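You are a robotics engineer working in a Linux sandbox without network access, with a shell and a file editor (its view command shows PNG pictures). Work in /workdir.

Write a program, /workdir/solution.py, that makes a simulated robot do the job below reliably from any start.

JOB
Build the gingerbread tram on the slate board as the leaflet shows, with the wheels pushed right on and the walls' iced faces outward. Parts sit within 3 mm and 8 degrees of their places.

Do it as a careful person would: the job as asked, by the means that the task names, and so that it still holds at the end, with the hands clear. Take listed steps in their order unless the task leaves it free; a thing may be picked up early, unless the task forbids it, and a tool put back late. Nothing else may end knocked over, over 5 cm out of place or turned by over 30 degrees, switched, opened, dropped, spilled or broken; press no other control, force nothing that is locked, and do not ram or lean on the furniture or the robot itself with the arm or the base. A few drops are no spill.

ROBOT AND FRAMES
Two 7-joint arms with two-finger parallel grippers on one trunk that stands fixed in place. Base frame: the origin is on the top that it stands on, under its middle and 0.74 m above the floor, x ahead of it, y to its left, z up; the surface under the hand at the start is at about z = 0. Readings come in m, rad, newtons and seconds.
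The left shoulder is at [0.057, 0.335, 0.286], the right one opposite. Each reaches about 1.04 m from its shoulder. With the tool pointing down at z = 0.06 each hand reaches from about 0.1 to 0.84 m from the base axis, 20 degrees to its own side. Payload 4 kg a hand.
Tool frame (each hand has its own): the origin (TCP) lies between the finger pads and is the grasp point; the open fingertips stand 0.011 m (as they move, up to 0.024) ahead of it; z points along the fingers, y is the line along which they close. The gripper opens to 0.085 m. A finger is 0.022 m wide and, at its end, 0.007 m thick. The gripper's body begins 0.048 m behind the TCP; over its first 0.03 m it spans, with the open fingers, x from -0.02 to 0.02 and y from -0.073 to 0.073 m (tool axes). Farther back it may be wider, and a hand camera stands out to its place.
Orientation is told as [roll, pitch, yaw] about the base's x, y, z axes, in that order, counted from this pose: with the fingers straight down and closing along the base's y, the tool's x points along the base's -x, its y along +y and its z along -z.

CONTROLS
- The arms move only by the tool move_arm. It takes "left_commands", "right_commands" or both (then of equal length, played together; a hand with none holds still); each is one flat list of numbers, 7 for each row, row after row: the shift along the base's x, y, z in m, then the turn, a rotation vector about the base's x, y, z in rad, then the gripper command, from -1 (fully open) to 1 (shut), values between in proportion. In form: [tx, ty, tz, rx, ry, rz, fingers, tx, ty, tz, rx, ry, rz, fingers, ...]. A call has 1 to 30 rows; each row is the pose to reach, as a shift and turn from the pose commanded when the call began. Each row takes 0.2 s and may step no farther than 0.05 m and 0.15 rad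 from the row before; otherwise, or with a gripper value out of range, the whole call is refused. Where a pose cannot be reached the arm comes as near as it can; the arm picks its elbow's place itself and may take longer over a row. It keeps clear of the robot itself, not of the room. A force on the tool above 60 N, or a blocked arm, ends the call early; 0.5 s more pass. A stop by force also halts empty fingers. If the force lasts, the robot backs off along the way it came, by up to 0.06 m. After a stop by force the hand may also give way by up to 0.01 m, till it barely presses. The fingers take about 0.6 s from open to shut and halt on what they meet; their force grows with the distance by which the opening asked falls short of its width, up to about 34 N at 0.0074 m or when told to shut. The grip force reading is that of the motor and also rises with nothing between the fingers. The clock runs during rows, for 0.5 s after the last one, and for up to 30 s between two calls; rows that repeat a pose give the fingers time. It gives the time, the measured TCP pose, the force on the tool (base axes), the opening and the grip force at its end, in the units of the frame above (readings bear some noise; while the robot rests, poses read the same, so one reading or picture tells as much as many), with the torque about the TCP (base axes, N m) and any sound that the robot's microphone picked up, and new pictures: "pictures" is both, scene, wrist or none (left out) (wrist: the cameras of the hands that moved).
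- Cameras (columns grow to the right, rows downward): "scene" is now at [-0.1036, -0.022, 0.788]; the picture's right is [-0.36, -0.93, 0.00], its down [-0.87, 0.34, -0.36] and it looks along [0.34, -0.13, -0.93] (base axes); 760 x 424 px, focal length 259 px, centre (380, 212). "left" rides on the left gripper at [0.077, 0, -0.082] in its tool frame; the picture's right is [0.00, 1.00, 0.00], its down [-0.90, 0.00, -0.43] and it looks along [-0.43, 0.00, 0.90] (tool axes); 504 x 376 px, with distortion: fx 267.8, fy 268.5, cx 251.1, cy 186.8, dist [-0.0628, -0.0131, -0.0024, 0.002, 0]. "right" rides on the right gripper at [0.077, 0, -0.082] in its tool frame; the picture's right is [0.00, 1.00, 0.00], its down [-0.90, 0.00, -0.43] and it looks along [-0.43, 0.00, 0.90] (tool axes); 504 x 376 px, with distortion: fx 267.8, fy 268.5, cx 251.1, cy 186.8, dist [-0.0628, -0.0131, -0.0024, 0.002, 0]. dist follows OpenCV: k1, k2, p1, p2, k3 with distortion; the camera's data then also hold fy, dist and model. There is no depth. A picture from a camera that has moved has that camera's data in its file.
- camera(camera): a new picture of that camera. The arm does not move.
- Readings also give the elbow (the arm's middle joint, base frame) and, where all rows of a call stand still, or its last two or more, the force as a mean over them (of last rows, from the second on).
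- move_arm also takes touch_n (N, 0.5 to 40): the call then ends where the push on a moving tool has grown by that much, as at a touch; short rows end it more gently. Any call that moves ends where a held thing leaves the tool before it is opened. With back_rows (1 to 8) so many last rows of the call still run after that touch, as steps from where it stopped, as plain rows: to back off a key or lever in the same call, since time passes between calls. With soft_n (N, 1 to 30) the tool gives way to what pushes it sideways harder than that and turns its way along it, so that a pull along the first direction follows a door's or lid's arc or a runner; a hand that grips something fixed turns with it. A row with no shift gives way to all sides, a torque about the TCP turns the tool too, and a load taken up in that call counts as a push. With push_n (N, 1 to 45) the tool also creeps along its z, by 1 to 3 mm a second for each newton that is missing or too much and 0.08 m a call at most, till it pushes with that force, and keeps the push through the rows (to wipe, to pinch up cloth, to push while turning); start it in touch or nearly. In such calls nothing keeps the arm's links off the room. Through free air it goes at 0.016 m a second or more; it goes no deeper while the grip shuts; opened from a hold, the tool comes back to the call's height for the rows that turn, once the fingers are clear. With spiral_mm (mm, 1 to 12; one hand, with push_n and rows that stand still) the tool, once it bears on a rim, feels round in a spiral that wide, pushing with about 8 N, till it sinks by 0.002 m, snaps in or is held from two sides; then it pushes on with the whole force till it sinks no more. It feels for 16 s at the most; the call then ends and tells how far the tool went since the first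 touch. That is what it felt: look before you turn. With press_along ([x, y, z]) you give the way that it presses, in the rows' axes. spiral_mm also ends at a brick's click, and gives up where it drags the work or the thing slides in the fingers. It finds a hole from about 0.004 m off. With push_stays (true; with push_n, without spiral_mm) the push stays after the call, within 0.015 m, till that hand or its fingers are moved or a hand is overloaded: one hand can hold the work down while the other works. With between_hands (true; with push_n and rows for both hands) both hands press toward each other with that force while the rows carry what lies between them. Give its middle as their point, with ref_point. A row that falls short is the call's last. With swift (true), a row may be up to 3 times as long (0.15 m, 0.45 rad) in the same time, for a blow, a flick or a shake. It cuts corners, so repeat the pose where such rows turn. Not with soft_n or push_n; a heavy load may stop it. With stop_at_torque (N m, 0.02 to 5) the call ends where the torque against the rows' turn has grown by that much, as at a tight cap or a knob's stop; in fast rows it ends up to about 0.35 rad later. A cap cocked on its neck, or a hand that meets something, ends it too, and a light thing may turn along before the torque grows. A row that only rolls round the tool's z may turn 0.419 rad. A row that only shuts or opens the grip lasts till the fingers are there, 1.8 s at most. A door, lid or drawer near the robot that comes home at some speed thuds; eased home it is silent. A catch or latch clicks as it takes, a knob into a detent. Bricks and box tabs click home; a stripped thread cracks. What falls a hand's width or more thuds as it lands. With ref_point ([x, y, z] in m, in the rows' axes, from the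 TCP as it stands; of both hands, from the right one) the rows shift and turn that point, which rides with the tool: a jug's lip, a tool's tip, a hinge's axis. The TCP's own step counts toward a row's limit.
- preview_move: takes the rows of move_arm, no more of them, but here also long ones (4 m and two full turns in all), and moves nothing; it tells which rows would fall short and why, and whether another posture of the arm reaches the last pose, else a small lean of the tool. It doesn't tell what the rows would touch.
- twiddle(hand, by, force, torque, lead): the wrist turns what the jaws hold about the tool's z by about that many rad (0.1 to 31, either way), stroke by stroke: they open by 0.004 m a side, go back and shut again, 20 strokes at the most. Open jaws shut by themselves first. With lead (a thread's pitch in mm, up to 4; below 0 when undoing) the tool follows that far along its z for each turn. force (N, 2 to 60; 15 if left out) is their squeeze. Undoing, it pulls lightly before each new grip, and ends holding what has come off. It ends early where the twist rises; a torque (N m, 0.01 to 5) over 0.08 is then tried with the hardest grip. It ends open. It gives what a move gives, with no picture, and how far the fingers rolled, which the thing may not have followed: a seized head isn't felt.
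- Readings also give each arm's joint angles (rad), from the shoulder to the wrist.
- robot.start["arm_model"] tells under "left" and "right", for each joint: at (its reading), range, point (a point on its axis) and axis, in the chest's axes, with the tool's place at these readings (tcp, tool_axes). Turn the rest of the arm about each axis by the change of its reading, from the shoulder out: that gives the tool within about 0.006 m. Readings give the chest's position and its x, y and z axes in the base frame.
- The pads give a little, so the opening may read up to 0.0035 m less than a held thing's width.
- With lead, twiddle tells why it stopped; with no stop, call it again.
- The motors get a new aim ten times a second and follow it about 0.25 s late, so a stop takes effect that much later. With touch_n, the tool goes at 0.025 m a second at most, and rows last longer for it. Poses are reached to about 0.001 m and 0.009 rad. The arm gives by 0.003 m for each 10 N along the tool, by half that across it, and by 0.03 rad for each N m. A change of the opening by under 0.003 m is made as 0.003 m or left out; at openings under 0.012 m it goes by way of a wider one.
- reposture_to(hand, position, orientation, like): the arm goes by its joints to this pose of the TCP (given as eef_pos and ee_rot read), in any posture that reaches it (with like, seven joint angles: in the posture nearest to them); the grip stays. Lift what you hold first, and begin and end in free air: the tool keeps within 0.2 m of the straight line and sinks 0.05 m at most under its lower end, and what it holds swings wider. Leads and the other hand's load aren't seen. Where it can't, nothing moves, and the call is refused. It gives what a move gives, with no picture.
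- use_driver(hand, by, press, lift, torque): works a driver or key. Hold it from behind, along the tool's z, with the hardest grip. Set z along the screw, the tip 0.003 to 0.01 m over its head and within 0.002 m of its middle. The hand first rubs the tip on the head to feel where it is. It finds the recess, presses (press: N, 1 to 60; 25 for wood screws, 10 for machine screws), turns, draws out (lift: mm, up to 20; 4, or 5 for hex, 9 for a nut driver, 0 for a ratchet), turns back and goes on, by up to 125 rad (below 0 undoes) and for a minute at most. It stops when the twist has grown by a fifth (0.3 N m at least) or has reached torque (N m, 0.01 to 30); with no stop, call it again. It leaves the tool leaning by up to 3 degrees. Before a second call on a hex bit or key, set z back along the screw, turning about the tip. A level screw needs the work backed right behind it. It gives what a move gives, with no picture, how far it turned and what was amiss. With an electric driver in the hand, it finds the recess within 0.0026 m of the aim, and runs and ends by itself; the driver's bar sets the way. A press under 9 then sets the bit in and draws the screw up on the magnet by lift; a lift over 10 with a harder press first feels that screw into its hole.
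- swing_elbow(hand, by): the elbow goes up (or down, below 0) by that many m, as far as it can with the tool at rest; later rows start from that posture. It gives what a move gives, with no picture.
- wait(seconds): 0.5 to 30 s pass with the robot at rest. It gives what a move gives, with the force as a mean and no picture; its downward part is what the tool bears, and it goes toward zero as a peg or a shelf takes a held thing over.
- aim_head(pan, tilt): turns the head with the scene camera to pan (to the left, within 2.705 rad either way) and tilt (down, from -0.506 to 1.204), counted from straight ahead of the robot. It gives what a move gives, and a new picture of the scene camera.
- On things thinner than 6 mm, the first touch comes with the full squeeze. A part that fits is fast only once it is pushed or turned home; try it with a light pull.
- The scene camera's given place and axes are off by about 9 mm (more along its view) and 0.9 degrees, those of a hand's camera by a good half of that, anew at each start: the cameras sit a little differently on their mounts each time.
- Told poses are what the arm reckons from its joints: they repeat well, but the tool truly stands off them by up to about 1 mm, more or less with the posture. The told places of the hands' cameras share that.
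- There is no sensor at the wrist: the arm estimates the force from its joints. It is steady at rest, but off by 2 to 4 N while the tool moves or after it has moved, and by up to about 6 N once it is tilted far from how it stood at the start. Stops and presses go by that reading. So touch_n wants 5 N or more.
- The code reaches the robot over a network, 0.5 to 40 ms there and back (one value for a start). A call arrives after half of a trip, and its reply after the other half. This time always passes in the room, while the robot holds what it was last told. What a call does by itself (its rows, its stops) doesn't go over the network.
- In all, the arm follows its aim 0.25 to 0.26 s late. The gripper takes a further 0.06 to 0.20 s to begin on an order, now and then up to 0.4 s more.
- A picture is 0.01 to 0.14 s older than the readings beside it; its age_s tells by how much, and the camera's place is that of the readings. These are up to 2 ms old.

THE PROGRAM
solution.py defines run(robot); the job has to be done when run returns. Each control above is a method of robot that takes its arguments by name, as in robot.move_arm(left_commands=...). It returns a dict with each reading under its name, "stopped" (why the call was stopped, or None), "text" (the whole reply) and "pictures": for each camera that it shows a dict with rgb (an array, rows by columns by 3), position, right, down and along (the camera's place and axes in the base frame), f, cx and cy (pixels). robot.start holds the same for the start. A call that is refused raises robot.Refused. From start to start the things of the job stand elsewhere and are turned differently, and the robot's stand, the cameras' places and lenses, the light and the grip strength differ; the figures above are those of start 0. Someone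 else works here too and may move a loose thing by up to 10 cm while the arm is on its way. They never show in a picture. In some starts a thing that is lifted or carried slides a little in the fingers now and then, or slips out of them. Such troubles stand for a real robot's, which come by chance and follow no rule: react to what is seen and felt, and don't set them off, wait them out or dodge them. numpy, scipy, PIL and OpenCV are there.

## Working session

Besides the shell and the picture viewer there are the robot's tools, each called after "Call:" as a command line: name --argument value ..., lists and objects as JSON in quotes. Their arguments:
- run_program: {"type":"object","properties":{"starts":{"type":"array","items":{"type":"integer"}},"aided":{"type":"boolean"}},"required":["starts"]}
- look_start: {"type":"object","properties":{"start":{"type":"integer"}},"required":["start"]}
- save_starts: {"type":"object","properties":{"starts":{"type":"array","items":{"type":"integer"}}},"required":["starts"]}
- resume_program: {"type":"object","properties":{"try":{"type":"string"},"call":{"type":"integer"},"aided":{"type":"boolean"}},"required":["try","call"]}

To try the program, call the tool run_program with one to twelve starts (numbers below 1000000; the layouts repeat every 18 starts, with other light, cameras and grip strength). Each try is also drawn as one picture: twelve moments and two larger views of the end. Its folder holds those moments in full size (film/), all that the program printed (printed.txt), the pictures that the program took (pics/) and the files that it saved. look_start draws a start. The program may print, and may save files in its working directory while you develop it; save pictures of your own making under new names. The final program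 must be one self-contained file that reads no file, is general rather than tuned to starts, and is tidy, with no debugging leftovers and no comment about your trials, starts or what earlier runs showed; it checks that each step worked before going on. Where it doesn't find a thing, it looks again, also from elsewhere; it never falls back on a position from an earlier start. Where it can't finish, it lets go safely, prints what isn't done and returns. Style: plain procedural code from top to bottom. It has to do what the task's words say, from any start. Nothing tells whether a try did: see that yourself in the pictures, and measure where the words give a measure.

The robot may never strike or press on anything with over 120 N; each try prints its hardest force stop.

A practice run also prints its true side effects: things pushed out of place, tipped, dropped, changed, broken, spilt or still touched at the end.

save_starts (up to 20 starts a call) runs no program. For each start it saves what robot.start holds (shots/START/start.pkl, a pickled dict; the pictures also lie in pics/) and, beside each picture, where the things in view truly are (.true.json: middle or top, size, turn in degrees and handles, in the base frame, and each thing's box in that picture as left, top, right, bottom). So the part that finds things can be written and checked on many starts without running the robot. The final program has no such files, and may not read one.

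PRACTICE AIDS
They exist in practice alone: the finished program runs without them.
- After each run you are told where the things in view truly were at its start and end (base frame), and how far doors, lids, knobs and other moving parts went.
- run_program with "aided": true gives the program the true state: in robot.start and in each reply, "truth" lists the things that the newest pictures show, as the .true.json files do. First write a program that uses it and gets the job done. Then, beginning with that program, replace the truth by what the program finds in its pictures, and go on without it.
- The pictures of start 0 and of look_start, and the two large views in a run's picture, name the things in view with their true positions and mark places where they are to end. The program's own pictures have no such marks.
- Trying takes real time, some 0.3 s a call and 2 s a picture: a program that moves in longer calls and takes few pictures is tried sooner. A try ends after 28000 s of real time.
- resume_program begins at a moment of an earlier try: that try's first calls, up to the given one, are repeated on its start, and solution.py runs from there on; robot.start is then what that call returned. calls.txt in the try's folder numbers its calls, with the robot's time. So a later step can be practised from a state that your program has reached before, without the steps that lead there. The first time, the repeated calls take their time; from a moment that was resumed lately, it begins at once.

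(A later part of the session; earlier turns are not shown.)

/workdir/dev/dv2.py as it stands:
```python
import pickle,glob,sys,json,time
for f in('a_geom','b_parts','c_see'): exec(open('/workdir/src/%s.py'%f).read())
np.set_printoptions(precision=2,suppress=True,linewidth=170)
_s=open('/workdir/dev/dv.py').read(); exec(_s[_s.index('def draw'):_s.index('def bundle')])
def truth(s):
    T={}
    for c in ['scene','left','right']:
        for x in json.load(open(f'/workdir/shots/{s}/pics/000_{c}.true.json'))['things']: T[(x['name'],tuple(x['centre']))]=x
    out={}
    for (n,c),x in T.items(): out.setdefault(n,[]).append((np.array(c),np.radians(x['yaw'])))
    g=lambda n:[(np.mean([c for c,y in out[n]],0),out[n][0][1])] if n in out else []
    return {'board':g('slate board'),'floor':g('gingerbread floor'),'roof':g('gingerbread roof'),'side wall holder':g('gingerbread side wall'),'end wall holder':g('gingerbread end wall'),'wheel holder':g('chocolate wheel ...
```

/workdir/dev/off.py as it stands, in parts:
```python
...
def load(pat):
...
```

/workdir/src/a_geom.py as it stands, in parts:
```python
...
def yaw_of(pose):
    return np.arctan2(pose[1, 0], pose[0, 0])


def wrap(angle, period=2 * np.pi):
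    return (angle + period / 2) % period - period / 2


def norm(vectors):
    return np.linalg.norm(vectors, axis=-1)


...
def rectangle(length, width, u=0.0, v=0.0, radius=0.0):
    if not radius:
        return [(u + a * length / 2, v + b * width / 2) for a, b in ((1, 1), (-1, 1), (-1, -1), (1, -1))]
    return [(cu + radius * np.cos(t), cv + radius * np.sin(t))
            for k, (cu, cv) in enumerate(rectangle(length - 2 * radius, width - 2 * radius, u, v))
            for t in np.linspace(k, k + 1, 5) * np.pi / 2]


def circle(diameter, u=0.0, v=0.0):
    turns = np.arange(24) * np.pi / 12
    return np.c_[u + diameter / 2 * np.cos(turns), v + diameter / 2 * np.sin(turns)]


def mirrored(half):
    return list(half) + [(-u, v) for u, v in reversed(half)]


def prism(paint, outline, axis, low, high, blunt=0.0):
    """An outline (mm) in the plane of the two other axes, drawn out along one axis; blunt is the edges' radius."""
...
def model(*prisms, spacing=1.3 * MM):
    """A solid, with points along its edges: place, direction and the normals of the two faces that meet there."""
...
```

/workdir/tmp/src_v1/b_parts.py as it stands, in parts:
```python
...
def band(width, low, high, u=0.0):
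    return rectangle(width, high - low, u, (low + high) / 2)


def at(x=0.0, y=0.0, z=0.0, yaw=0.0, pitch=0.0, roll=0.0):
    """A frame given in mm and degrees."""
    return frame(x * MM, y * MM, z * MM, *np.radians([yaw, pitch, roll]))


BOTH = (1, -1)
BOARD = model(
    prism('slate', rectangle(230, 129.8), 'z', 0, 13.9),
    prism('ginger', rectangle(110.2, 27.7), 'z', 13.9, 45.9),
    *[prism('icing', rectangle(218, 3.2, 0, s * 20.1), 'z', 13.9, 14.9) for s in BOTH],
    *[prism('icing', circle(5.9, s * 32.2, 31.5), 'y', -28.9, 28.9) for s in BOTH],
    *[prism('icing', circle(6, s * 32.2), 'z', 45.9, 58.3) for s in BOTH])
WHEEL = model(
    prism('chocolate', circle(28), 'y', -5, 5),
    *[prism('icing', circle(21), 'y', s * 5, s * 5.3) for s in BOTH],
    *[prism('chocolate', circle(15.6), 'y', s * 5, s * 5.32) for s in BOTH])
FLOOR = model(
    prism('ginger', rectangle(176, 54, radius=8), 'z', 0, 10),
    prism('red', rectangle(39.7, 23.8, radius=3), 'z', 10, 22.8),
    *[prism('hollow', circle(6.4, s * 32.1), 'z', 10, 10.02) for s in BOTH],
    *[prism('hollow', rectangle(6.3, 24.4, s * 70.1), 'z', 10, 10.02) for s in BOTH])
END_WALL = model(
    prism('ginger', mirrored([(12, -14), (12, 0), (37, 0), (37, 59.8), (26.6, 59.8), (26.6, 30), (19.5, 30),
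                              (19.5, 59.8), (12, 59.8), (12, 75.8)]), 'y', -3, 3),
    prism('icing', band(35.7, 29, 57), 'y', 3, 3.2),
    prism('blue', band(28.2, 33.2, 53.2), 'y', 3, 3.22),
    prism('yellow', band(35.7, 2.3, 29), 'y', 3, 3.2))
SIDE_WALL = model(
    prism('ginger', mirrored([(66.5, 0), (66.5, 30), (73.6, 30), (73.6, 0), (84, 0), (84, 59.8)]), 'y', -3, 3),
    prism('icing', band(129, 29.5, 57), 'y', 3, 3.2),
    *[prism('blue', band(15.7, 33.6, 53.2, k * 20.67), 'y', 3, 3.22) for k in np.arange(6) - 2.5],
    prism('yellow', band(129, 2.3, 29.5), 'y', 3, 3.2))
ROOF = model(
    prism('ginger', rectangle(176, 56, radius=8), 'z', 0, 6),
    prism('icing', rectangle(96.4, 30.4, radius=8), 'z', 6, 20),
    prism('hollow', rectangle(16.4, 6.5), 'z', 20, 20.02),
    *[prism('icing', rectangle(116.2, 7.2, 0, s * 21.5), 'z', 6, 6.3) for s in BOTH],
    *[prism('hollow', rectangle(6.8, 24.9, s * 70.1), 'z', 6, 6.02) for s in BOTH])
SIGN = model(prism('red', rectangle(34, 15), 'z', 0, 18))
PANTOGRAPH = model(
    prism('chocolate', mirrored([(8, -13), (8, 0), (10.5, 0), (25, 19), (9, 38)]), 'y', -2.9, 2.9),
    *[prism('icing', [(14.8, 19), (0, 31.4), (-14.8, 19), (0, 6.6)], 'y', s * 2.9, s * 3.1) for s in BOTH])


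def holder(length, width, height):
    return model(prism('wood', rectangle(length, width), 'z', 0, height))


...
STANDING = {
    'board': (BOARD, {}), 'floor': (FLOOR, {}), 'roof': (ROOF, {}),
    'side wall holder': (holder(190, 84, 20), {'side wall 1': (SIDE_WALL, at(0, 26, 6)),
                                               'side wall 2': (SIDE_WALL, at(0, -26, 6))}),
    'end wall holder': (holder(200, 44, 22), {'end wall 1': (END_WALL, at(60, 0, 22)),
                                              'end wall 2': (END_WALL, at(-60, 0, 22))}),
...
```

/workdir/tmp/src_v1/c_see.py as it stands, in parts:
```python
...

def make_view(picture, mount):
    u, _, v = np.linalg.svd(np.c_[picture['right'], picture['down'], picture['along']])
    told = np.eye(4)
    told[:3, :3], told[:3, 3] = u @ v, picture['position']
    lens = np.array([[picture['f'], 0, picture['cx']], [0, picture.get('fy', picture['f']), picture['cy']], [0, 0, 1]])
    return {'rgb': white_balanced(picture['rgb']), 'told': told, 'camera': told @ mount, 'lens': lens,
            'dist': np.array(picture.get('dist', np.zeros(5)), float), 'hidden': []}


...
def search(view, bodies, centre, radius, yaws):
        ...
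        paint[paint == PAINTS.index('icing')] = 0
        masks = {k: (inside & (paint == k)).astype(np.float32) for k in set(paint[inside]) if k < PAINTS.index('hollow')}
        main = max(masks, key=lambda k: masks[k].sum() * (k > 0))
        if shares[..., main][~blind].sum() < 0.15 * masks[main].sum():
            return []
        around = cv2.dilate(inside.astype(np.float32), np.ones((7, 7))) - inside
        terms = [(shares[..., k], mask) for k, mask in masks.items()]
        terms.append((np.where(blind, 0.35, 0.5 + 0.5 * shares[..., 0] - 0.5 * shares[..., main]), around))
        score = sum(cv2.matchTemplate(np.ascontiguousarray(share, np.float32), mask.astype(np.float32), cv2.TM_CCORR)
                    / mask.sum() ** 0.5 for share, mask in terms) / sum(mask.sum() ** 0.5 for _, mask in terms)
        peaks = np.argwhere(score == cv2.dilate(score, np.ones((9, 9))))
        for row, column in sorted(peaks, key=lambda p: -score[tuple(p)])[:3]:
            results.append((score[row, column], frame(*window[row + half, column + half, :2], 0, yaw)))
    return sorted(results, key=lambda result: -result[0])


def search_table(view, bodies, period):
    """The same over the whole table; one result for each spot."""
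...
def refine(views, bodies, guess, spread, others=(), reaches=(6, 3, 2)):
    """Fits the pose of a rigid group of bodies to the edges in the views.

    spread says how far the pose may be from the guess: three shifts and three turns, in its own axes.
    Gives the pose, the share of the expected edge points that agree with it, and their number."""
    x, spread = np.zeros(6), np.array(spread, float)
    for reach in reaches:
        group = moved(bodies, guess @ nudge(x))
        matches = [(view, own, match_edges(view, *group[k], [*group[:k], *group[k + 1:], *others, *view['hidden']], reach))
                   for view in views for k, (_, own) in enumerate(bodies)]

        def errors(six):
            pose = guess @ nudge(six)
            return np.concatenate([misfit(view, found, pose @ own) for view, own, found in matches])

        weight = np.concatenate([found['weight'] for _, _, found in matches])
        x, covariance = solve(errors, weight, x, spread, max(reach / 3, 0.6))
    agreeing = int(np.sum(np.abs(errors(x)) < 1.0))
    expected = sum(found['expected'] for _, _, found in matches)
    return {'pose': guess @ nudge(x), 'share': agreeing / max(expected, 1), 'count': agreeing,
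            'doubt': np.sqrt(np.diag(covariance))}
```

View /workdir/tmp/a.png

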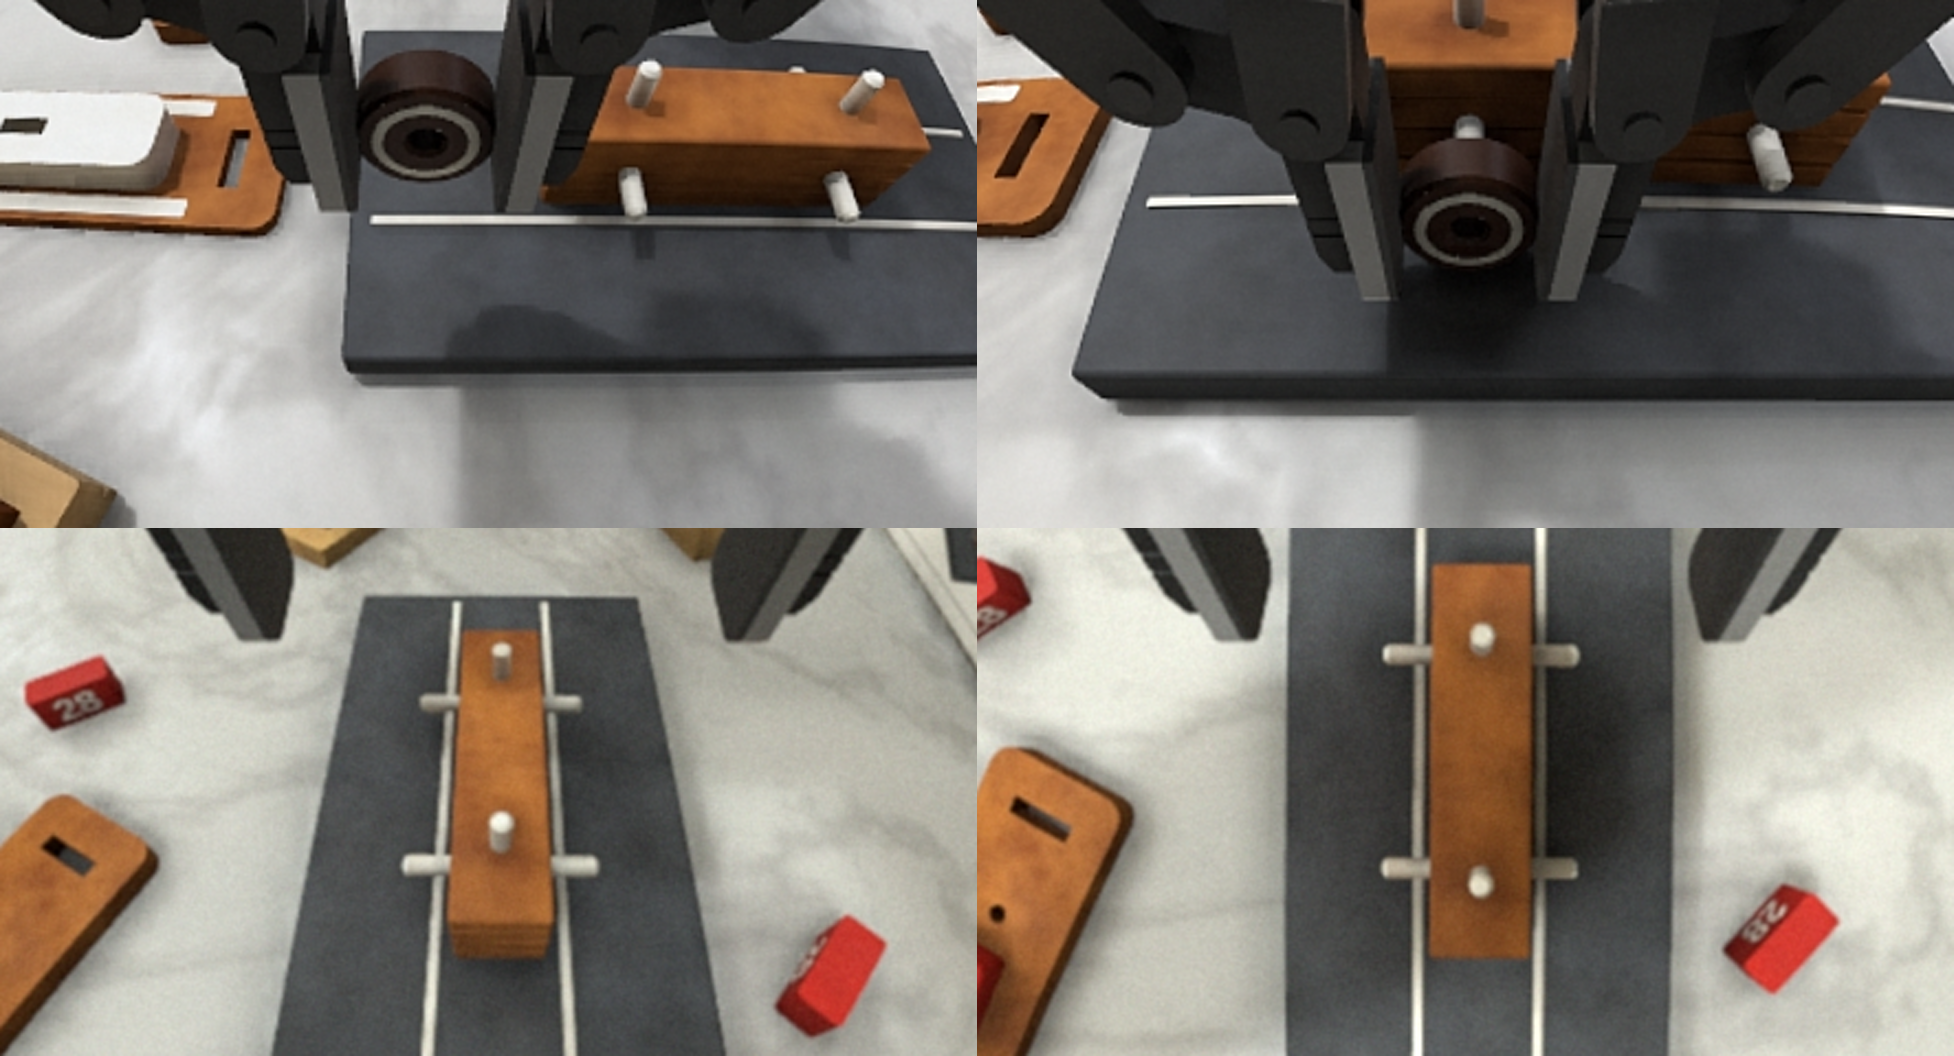

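```bash
cd /workdir && python - <<'E'
s=open('src/b_parts.py').read()
a=s.index("BOARD = model("); b=s.index("def holder(")
s=s[:a]+'''BOARD = model(
    prism('slate', rectangle(230, 130), 'z', 0, 14, 1),
    prism('ginger', rectangle(110, 28), 'z', 14, 46),
    *[prism('icing', rectangle(217, 3, 0, s * 20), 'z', 14, 14.9) for s in BOTH],
    *[prism('icing', circle(6, s * 32, 31.3), 'y', -28.7, 28.7, 0.6) for s in BOTH],
    *[prism('icing', circle(6, s * 32), 'z', 46, 58.5, 0.6) for s in BOTH])
WHEEL = model(
    prism('chocolate', circle(28), 'y', -5.3, 5.3, 1),
    *[prism('icing', circle(21), 'y', s * 5.3, s * 5.6) for s in BOTH],
    *[prism('chocolate', circle(16.3), 'y', s * 5.3, s * 5.62) for s in BOTH])
FLOOR = model(
    prism('ginger', rectangle(176, 54, radius=8), 'z', 0, 10),
    prism('red', rectangle(40, 24, radius=3), 'z', 10, 24, 3),
    *[prism('hollow', circle(6.5, s * 32), 'z', 10, 10.02) for s in BOTH],
    *[prism('hollow', rectangle(6.4, 24.5, s * 70), 'z', 10, 10.02) for s in BOTH])
END_WALL = model(
    prism('ginger', mirrored([(12, -14), (12, 0), (37, 0), (37, 60), (26.5, 60), (26.5, 29.5), (19.5, 29.5),
                              (19.5, 60), (12, 60), (12, 76)]), 'y', -3, 3, 0.3),
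    prism('icing', band(35.3, 29.6, 57.3), 'y', 3, 3.05),
    prism('blue', band(28.2, 33.2, 53.6), 'y', 3, 3.07),
    prism('yellow', band(35.3, 2.5, 29.6), 'y', 3, 3.05))
SIDE_WALL = model(
    prism('ginger', mirrored([(66.5, 0), (66.5, 30.5), (73.5, 30.5), (73.5, 0), (84, 0), (84, 60)]), 'y', -3, 3, 0.3),
    prism('icing', band(129, 29.5, 57.3), 'y', 3, 3.05),
    *[prism('blue', band(16, 33.4, 53.4, k * 20.65), 'y', 3, 3.07) for k in np.arange(6) - 2.5],
    prism('yellow', band(129, 2.5, 29.5), 'y', 3, 3.05))
ROOF = model(
    prism('ginger', rectangle(176, 56, radius=8), 'z', 0, 6),
    prism('icing', rectangle(96.3, 30.3, radius=8), 'z', 6, 20),
    prism('hollow', rectangle(16.5, 6.5), 'z', 20, 20.02),
    *[prism('icing', rectangle(116, 7, 0, s * 21.5), 'z', 6, 6.3) for s in BOTH],
    *[prism('hollow', rectangle(7.2, 25, s * 70), 'z', 6, 6.02) for s in BOTH])
SIGN = model(prism('red', rectangle(34, 15), 'z', 0, 18, 0.5))
PANTOGRAPH = model(
    prism('chocolate', mirrored([(8, -13), (8, 0), (10.5, 0), (25, 19), (9, 38)]), 'y', -2.9, 2.9),
    *[prism('icing', [(14.8, 19), (0, 31.4), (-14.8, 19), (0, 6.6)], 'y', s * 2.9, s * 3.1) for s in BOTH])
LEAFLET = model(prism('table', [(0, 0), (153, 265), (193, 0)], 'y', -210, 210), spacing=0.05)
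LEAFLET_PRINT = model(
    prism('slate', band(121, 11, 79, -101), 'x', -0.2, 0),
    prism('ginger', band(90, 30, 61, -101), 'x', -0.3, 0),
    prism('icing', band(50, 37, 54, -101), 'x', -0.4, 0),
    prism('slate', [(147, 39), (81, 13), (55, 36), (120, 62)], 'x', -0.2, 0),
    prism('slate', [(195, 221), (132, 194), (106, 216), (169, 241)], 'x', -0.2, 0))


'''+s[b:]
s=s.replace("""    'board': (BOARD, {}), 'floor': (FLOOR, {}), 'roof': (ROOF, {}),
""","""    'board': (BOARD, {}), 'leaflet': (LEAFLET, {'print': (LEAFLET_PRINT, at(pitch=30))}),
    'floor': (FLOOR, {}), 'roof': (ROOF, {}),
""")
open('src/b_parts.py','w').write(s)

s=open('src/c_see.py').read()
old=s[s.index("        score = sum(cv2.matchTemplate("):s.index("        peaks = np.argwhere")]
s=s.replace(old,'''        score = np.exp(sum(np.log(0.05 + cv2.matchTemplate(np.ascontiguousarray(share, np.float32), mask / mask.sum(), cv2.TM_CCORR))
                           * mask.sum() ** 0.3 for share, mask in terms) / sum(mask.sum() ** 0.3 for _, mask in terms))
''')
s=s.replace("""        weight = np.concatenate([found['weight'] for _, _, found in matches])
""","""        weight = np.concatenate([found['weight'] for _, _, found in matches])
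        weight = weight / max(len(weight) / INDEPENDENT_POINTS, 1) ** 0.5
""")
s=s.replace("""def make_view(""","""INDEPENDENT_POINTS = 100


def make_view(""")
open('src/c_see.py','w').write(s)
E
cat > tmp/d1.py <<'E'
exec(open('/workdir/dev/dv2.py').read())
for s in map(int,sys.argv[1:]):
    d=pickle.load(open(f'shots/{s}/start.pkl','rb')); v=make_view(d['pictures']['scene'],np.eye(4)); T=truth(s); t=time.time(); out=[]
    T={'leaflet':[],**T}
    for n,tr in T.items():
        solid,held=STANDING[n]; B=[(solid,np.eye(4)),*held.values()]; per=2*np.pi if 'wall' in n or n=='leaflet' else np.pi
        r=search_table(v,B,per); o=n[:4]+':'
        for sc,p in r[:2+(n=='sign 1')]:
            e=min([(norm(p[:2,3]-c[:2]),wrap(yaw_of(p)-y-np.pi,per)) for c,y in tr] or [(9,0)])
            o+=' %.2f'%sc+('(%d,%d)'%(e[0]*1000,np.degrees(e[1])) if e[0]<0.05 else 'x' if tr else '[%.2f %.2f %d]'%(*p[:2,3],np.degrees(yaw_of(p))))
        out.append(o)
    print(s,' | '.join(out),'%.0fs'%(time.time()-t),flush=True)
E
(python tmp/d1.py 0 2 6 8 10 > tmp/o1 &  python tmp/d1.py 11 12 15 17 3 > tmp/o2; wait); cat tmp/o1 tmp/o2
```

```text
0 leaf: 0.75[0.38 0.38 168] 0.74[0.32 0.09 -180] | boar: 0.60(21,0) 0.42(23,-59) | floo: 0.68(16,2) 0.34x | roof: 0.61x 0.60(22,4) | side: 0.54(23,0) 0.42x | end : 0.51(26,-176) 0.46x | whee: 0.53(25,3) 0.42(46,3) | pant: 0.58(26,0) 0.48x | sign: 0.75(25,0) 0.74(19,5) 0.69x 24s
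2 leaf: 0.75[0.47 -0.53 -156] 0.74[0.34 0.09 156] | boar: 0.62(30,0) 0.52(21,0) | floo: 0.69(38,4) 0.34(42,53) | roof: 0.62(40,-5) 0.58x | side: 0.53(37,3) 0.42x | end : 0.58(22,0) 0.43x | whee: 0.56(25,0) 0.42x | pant: 0.59(23,4) 0.45x | sign: 0.85(27,0) 0.74(28,6) 0.70x 25s
6 leaf: 0.74[0.31 -0.29 -168] 0.74[0.43 -0.58 84] | boar: 0.56(11,-4) 0.46(41,8) | floo: 0.72(12,4) 0.31x | roof: 0.64(10,0) 0.57x | side: 0.52(21,0) 0.40x | end : 0.56(24,-177) 0.45x | whee: 0.56(19,-4) 0.45x | pant: 0.59(19,6) 0.46x | sign: 0.80(17,4) 0.75(20,0) 0.61x 24s
8 leaf: 0.75[0.34 0.12 168] 0.75[0.33 -0.09 -168] | boar: 0.56(14,4) 0.47(38,4) | floo: 0.69(14,-4) 0.45(36,7) | roof: 0.67(12,-1) 0.59x | side: 0.48(16,-5) 0.39(19,-162) | end : 0.60(12,2) 0.46x | whee: 0.57(7,0) 0.42x | pant: 0.46[0.18 0.20 96] 0.46[0.17 0.26 48] | sign: 0.82(10,-9) 0.80(14,4) 0.68x 26s
10 leaf: 0.77[0.33 0.41 -83] 0.76[0.31 -0.23 132] | boar: 0.57(20,-4) 0.45x | floo: 0.46[-0.00 0.23 60] 0.28[0.41 -0.20 132] | roof: 0.61(16,1) 0.54x | side: 0.49(19,-2) 0.45x | end : 0.55(24,-1) 0.46x | whee: 0.55(19,4) 0.44x | pant: 0.61(24,3) 0.48x | sign: 0.77(17,-2) 0.73(16,-11) 0.45(30,-2) 23s
11 leaf: 0.76[0.17 0.23 -156] 0.73[0.17 -0.48 84] | boar: 0.56(12,-4) 0.42x | floo: 0.75(2,0) 0.30x | roof: 0.62(8,-4) 0.60x | side: 0.51(9,4) 0.39x | end : 0.56(14,1) 0.45x | whee: 0.53(12,-4) 0.45x | pant: 0.56(13,0) 0.47x | sign: 0.79(8,2) 0.79(5,-2) 0.58x 24s
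12 leaf: 0.79[0.21 0.53 -83] 0.77[0.35 0.54 -83] | boar: 0.62(16,2) 0.43x | floo: 0.75(15,4) 0.56(38,4) | roof: 0.64(20,4) 0.57x | side: 0.49(17,4) 0.39x | end : 0.55(12,6) 0.44x | whee: 0.51(13,-4) 0.43(38,-40) | pant: 0.55(16,-12) 0.46x | sign: 0.77(16,-2) 0.75(18,7) 0.63x 25s
15 leaf: 0.77[0.14 0.54 -83] 0.74[0.40 -0.17 -168] | boar: 0.61(9,1) 0.49(34,1) | floo: 0.75(9,4) 0.38x | roof: 0.65(7,4) 0.58x | side: 0.57(11,-2) 0.42x | end : 0.58(11,4) 0.45x | whee: 0.59(11,0) 0.45(15,-36) | pant: 0.63(10,-1) 0.48x | sign: 0.79(8,2) 0.75(11,-2) 0.61x 25s
17 leaf: 0.74[0.32 -0.25 -168] 0.74[0.23 0.26 -156] | boar: 0.62(16,0) 0.49x | floo: 0.74(16,2) 0.33x | roof: 0.66(23,0) 0.57x | side: 0.56(26,-2) 0.43x | end : 0.64(13,0) 0.46x | whee: 0.53(14,3) 0.42(16,-45) | pant: 0.58(11,0) 0.48x | sign: 0.83(14,6) 0.71(24,-9) 0.61x 25s
3 leaf: 0.76[0.15 0.57 -83] 0.72[0.62 0.22 -119] | boar: 0.57(6,4) 0.46(41,4) | floo: 0.72(5,4) 0.35(27,40) | roof: 0.63(1,-4) 0.55(46,-40) | side: 0.52(6,-1) 0.42x | end : 0.55(5,-178) 0.45x | whee: 0.57(8,0) 0.43x | pant: 0.58(6,-6) 0.48x | sign: 0.83(6,4) 0.82(6,0) 0.65x 24s
```

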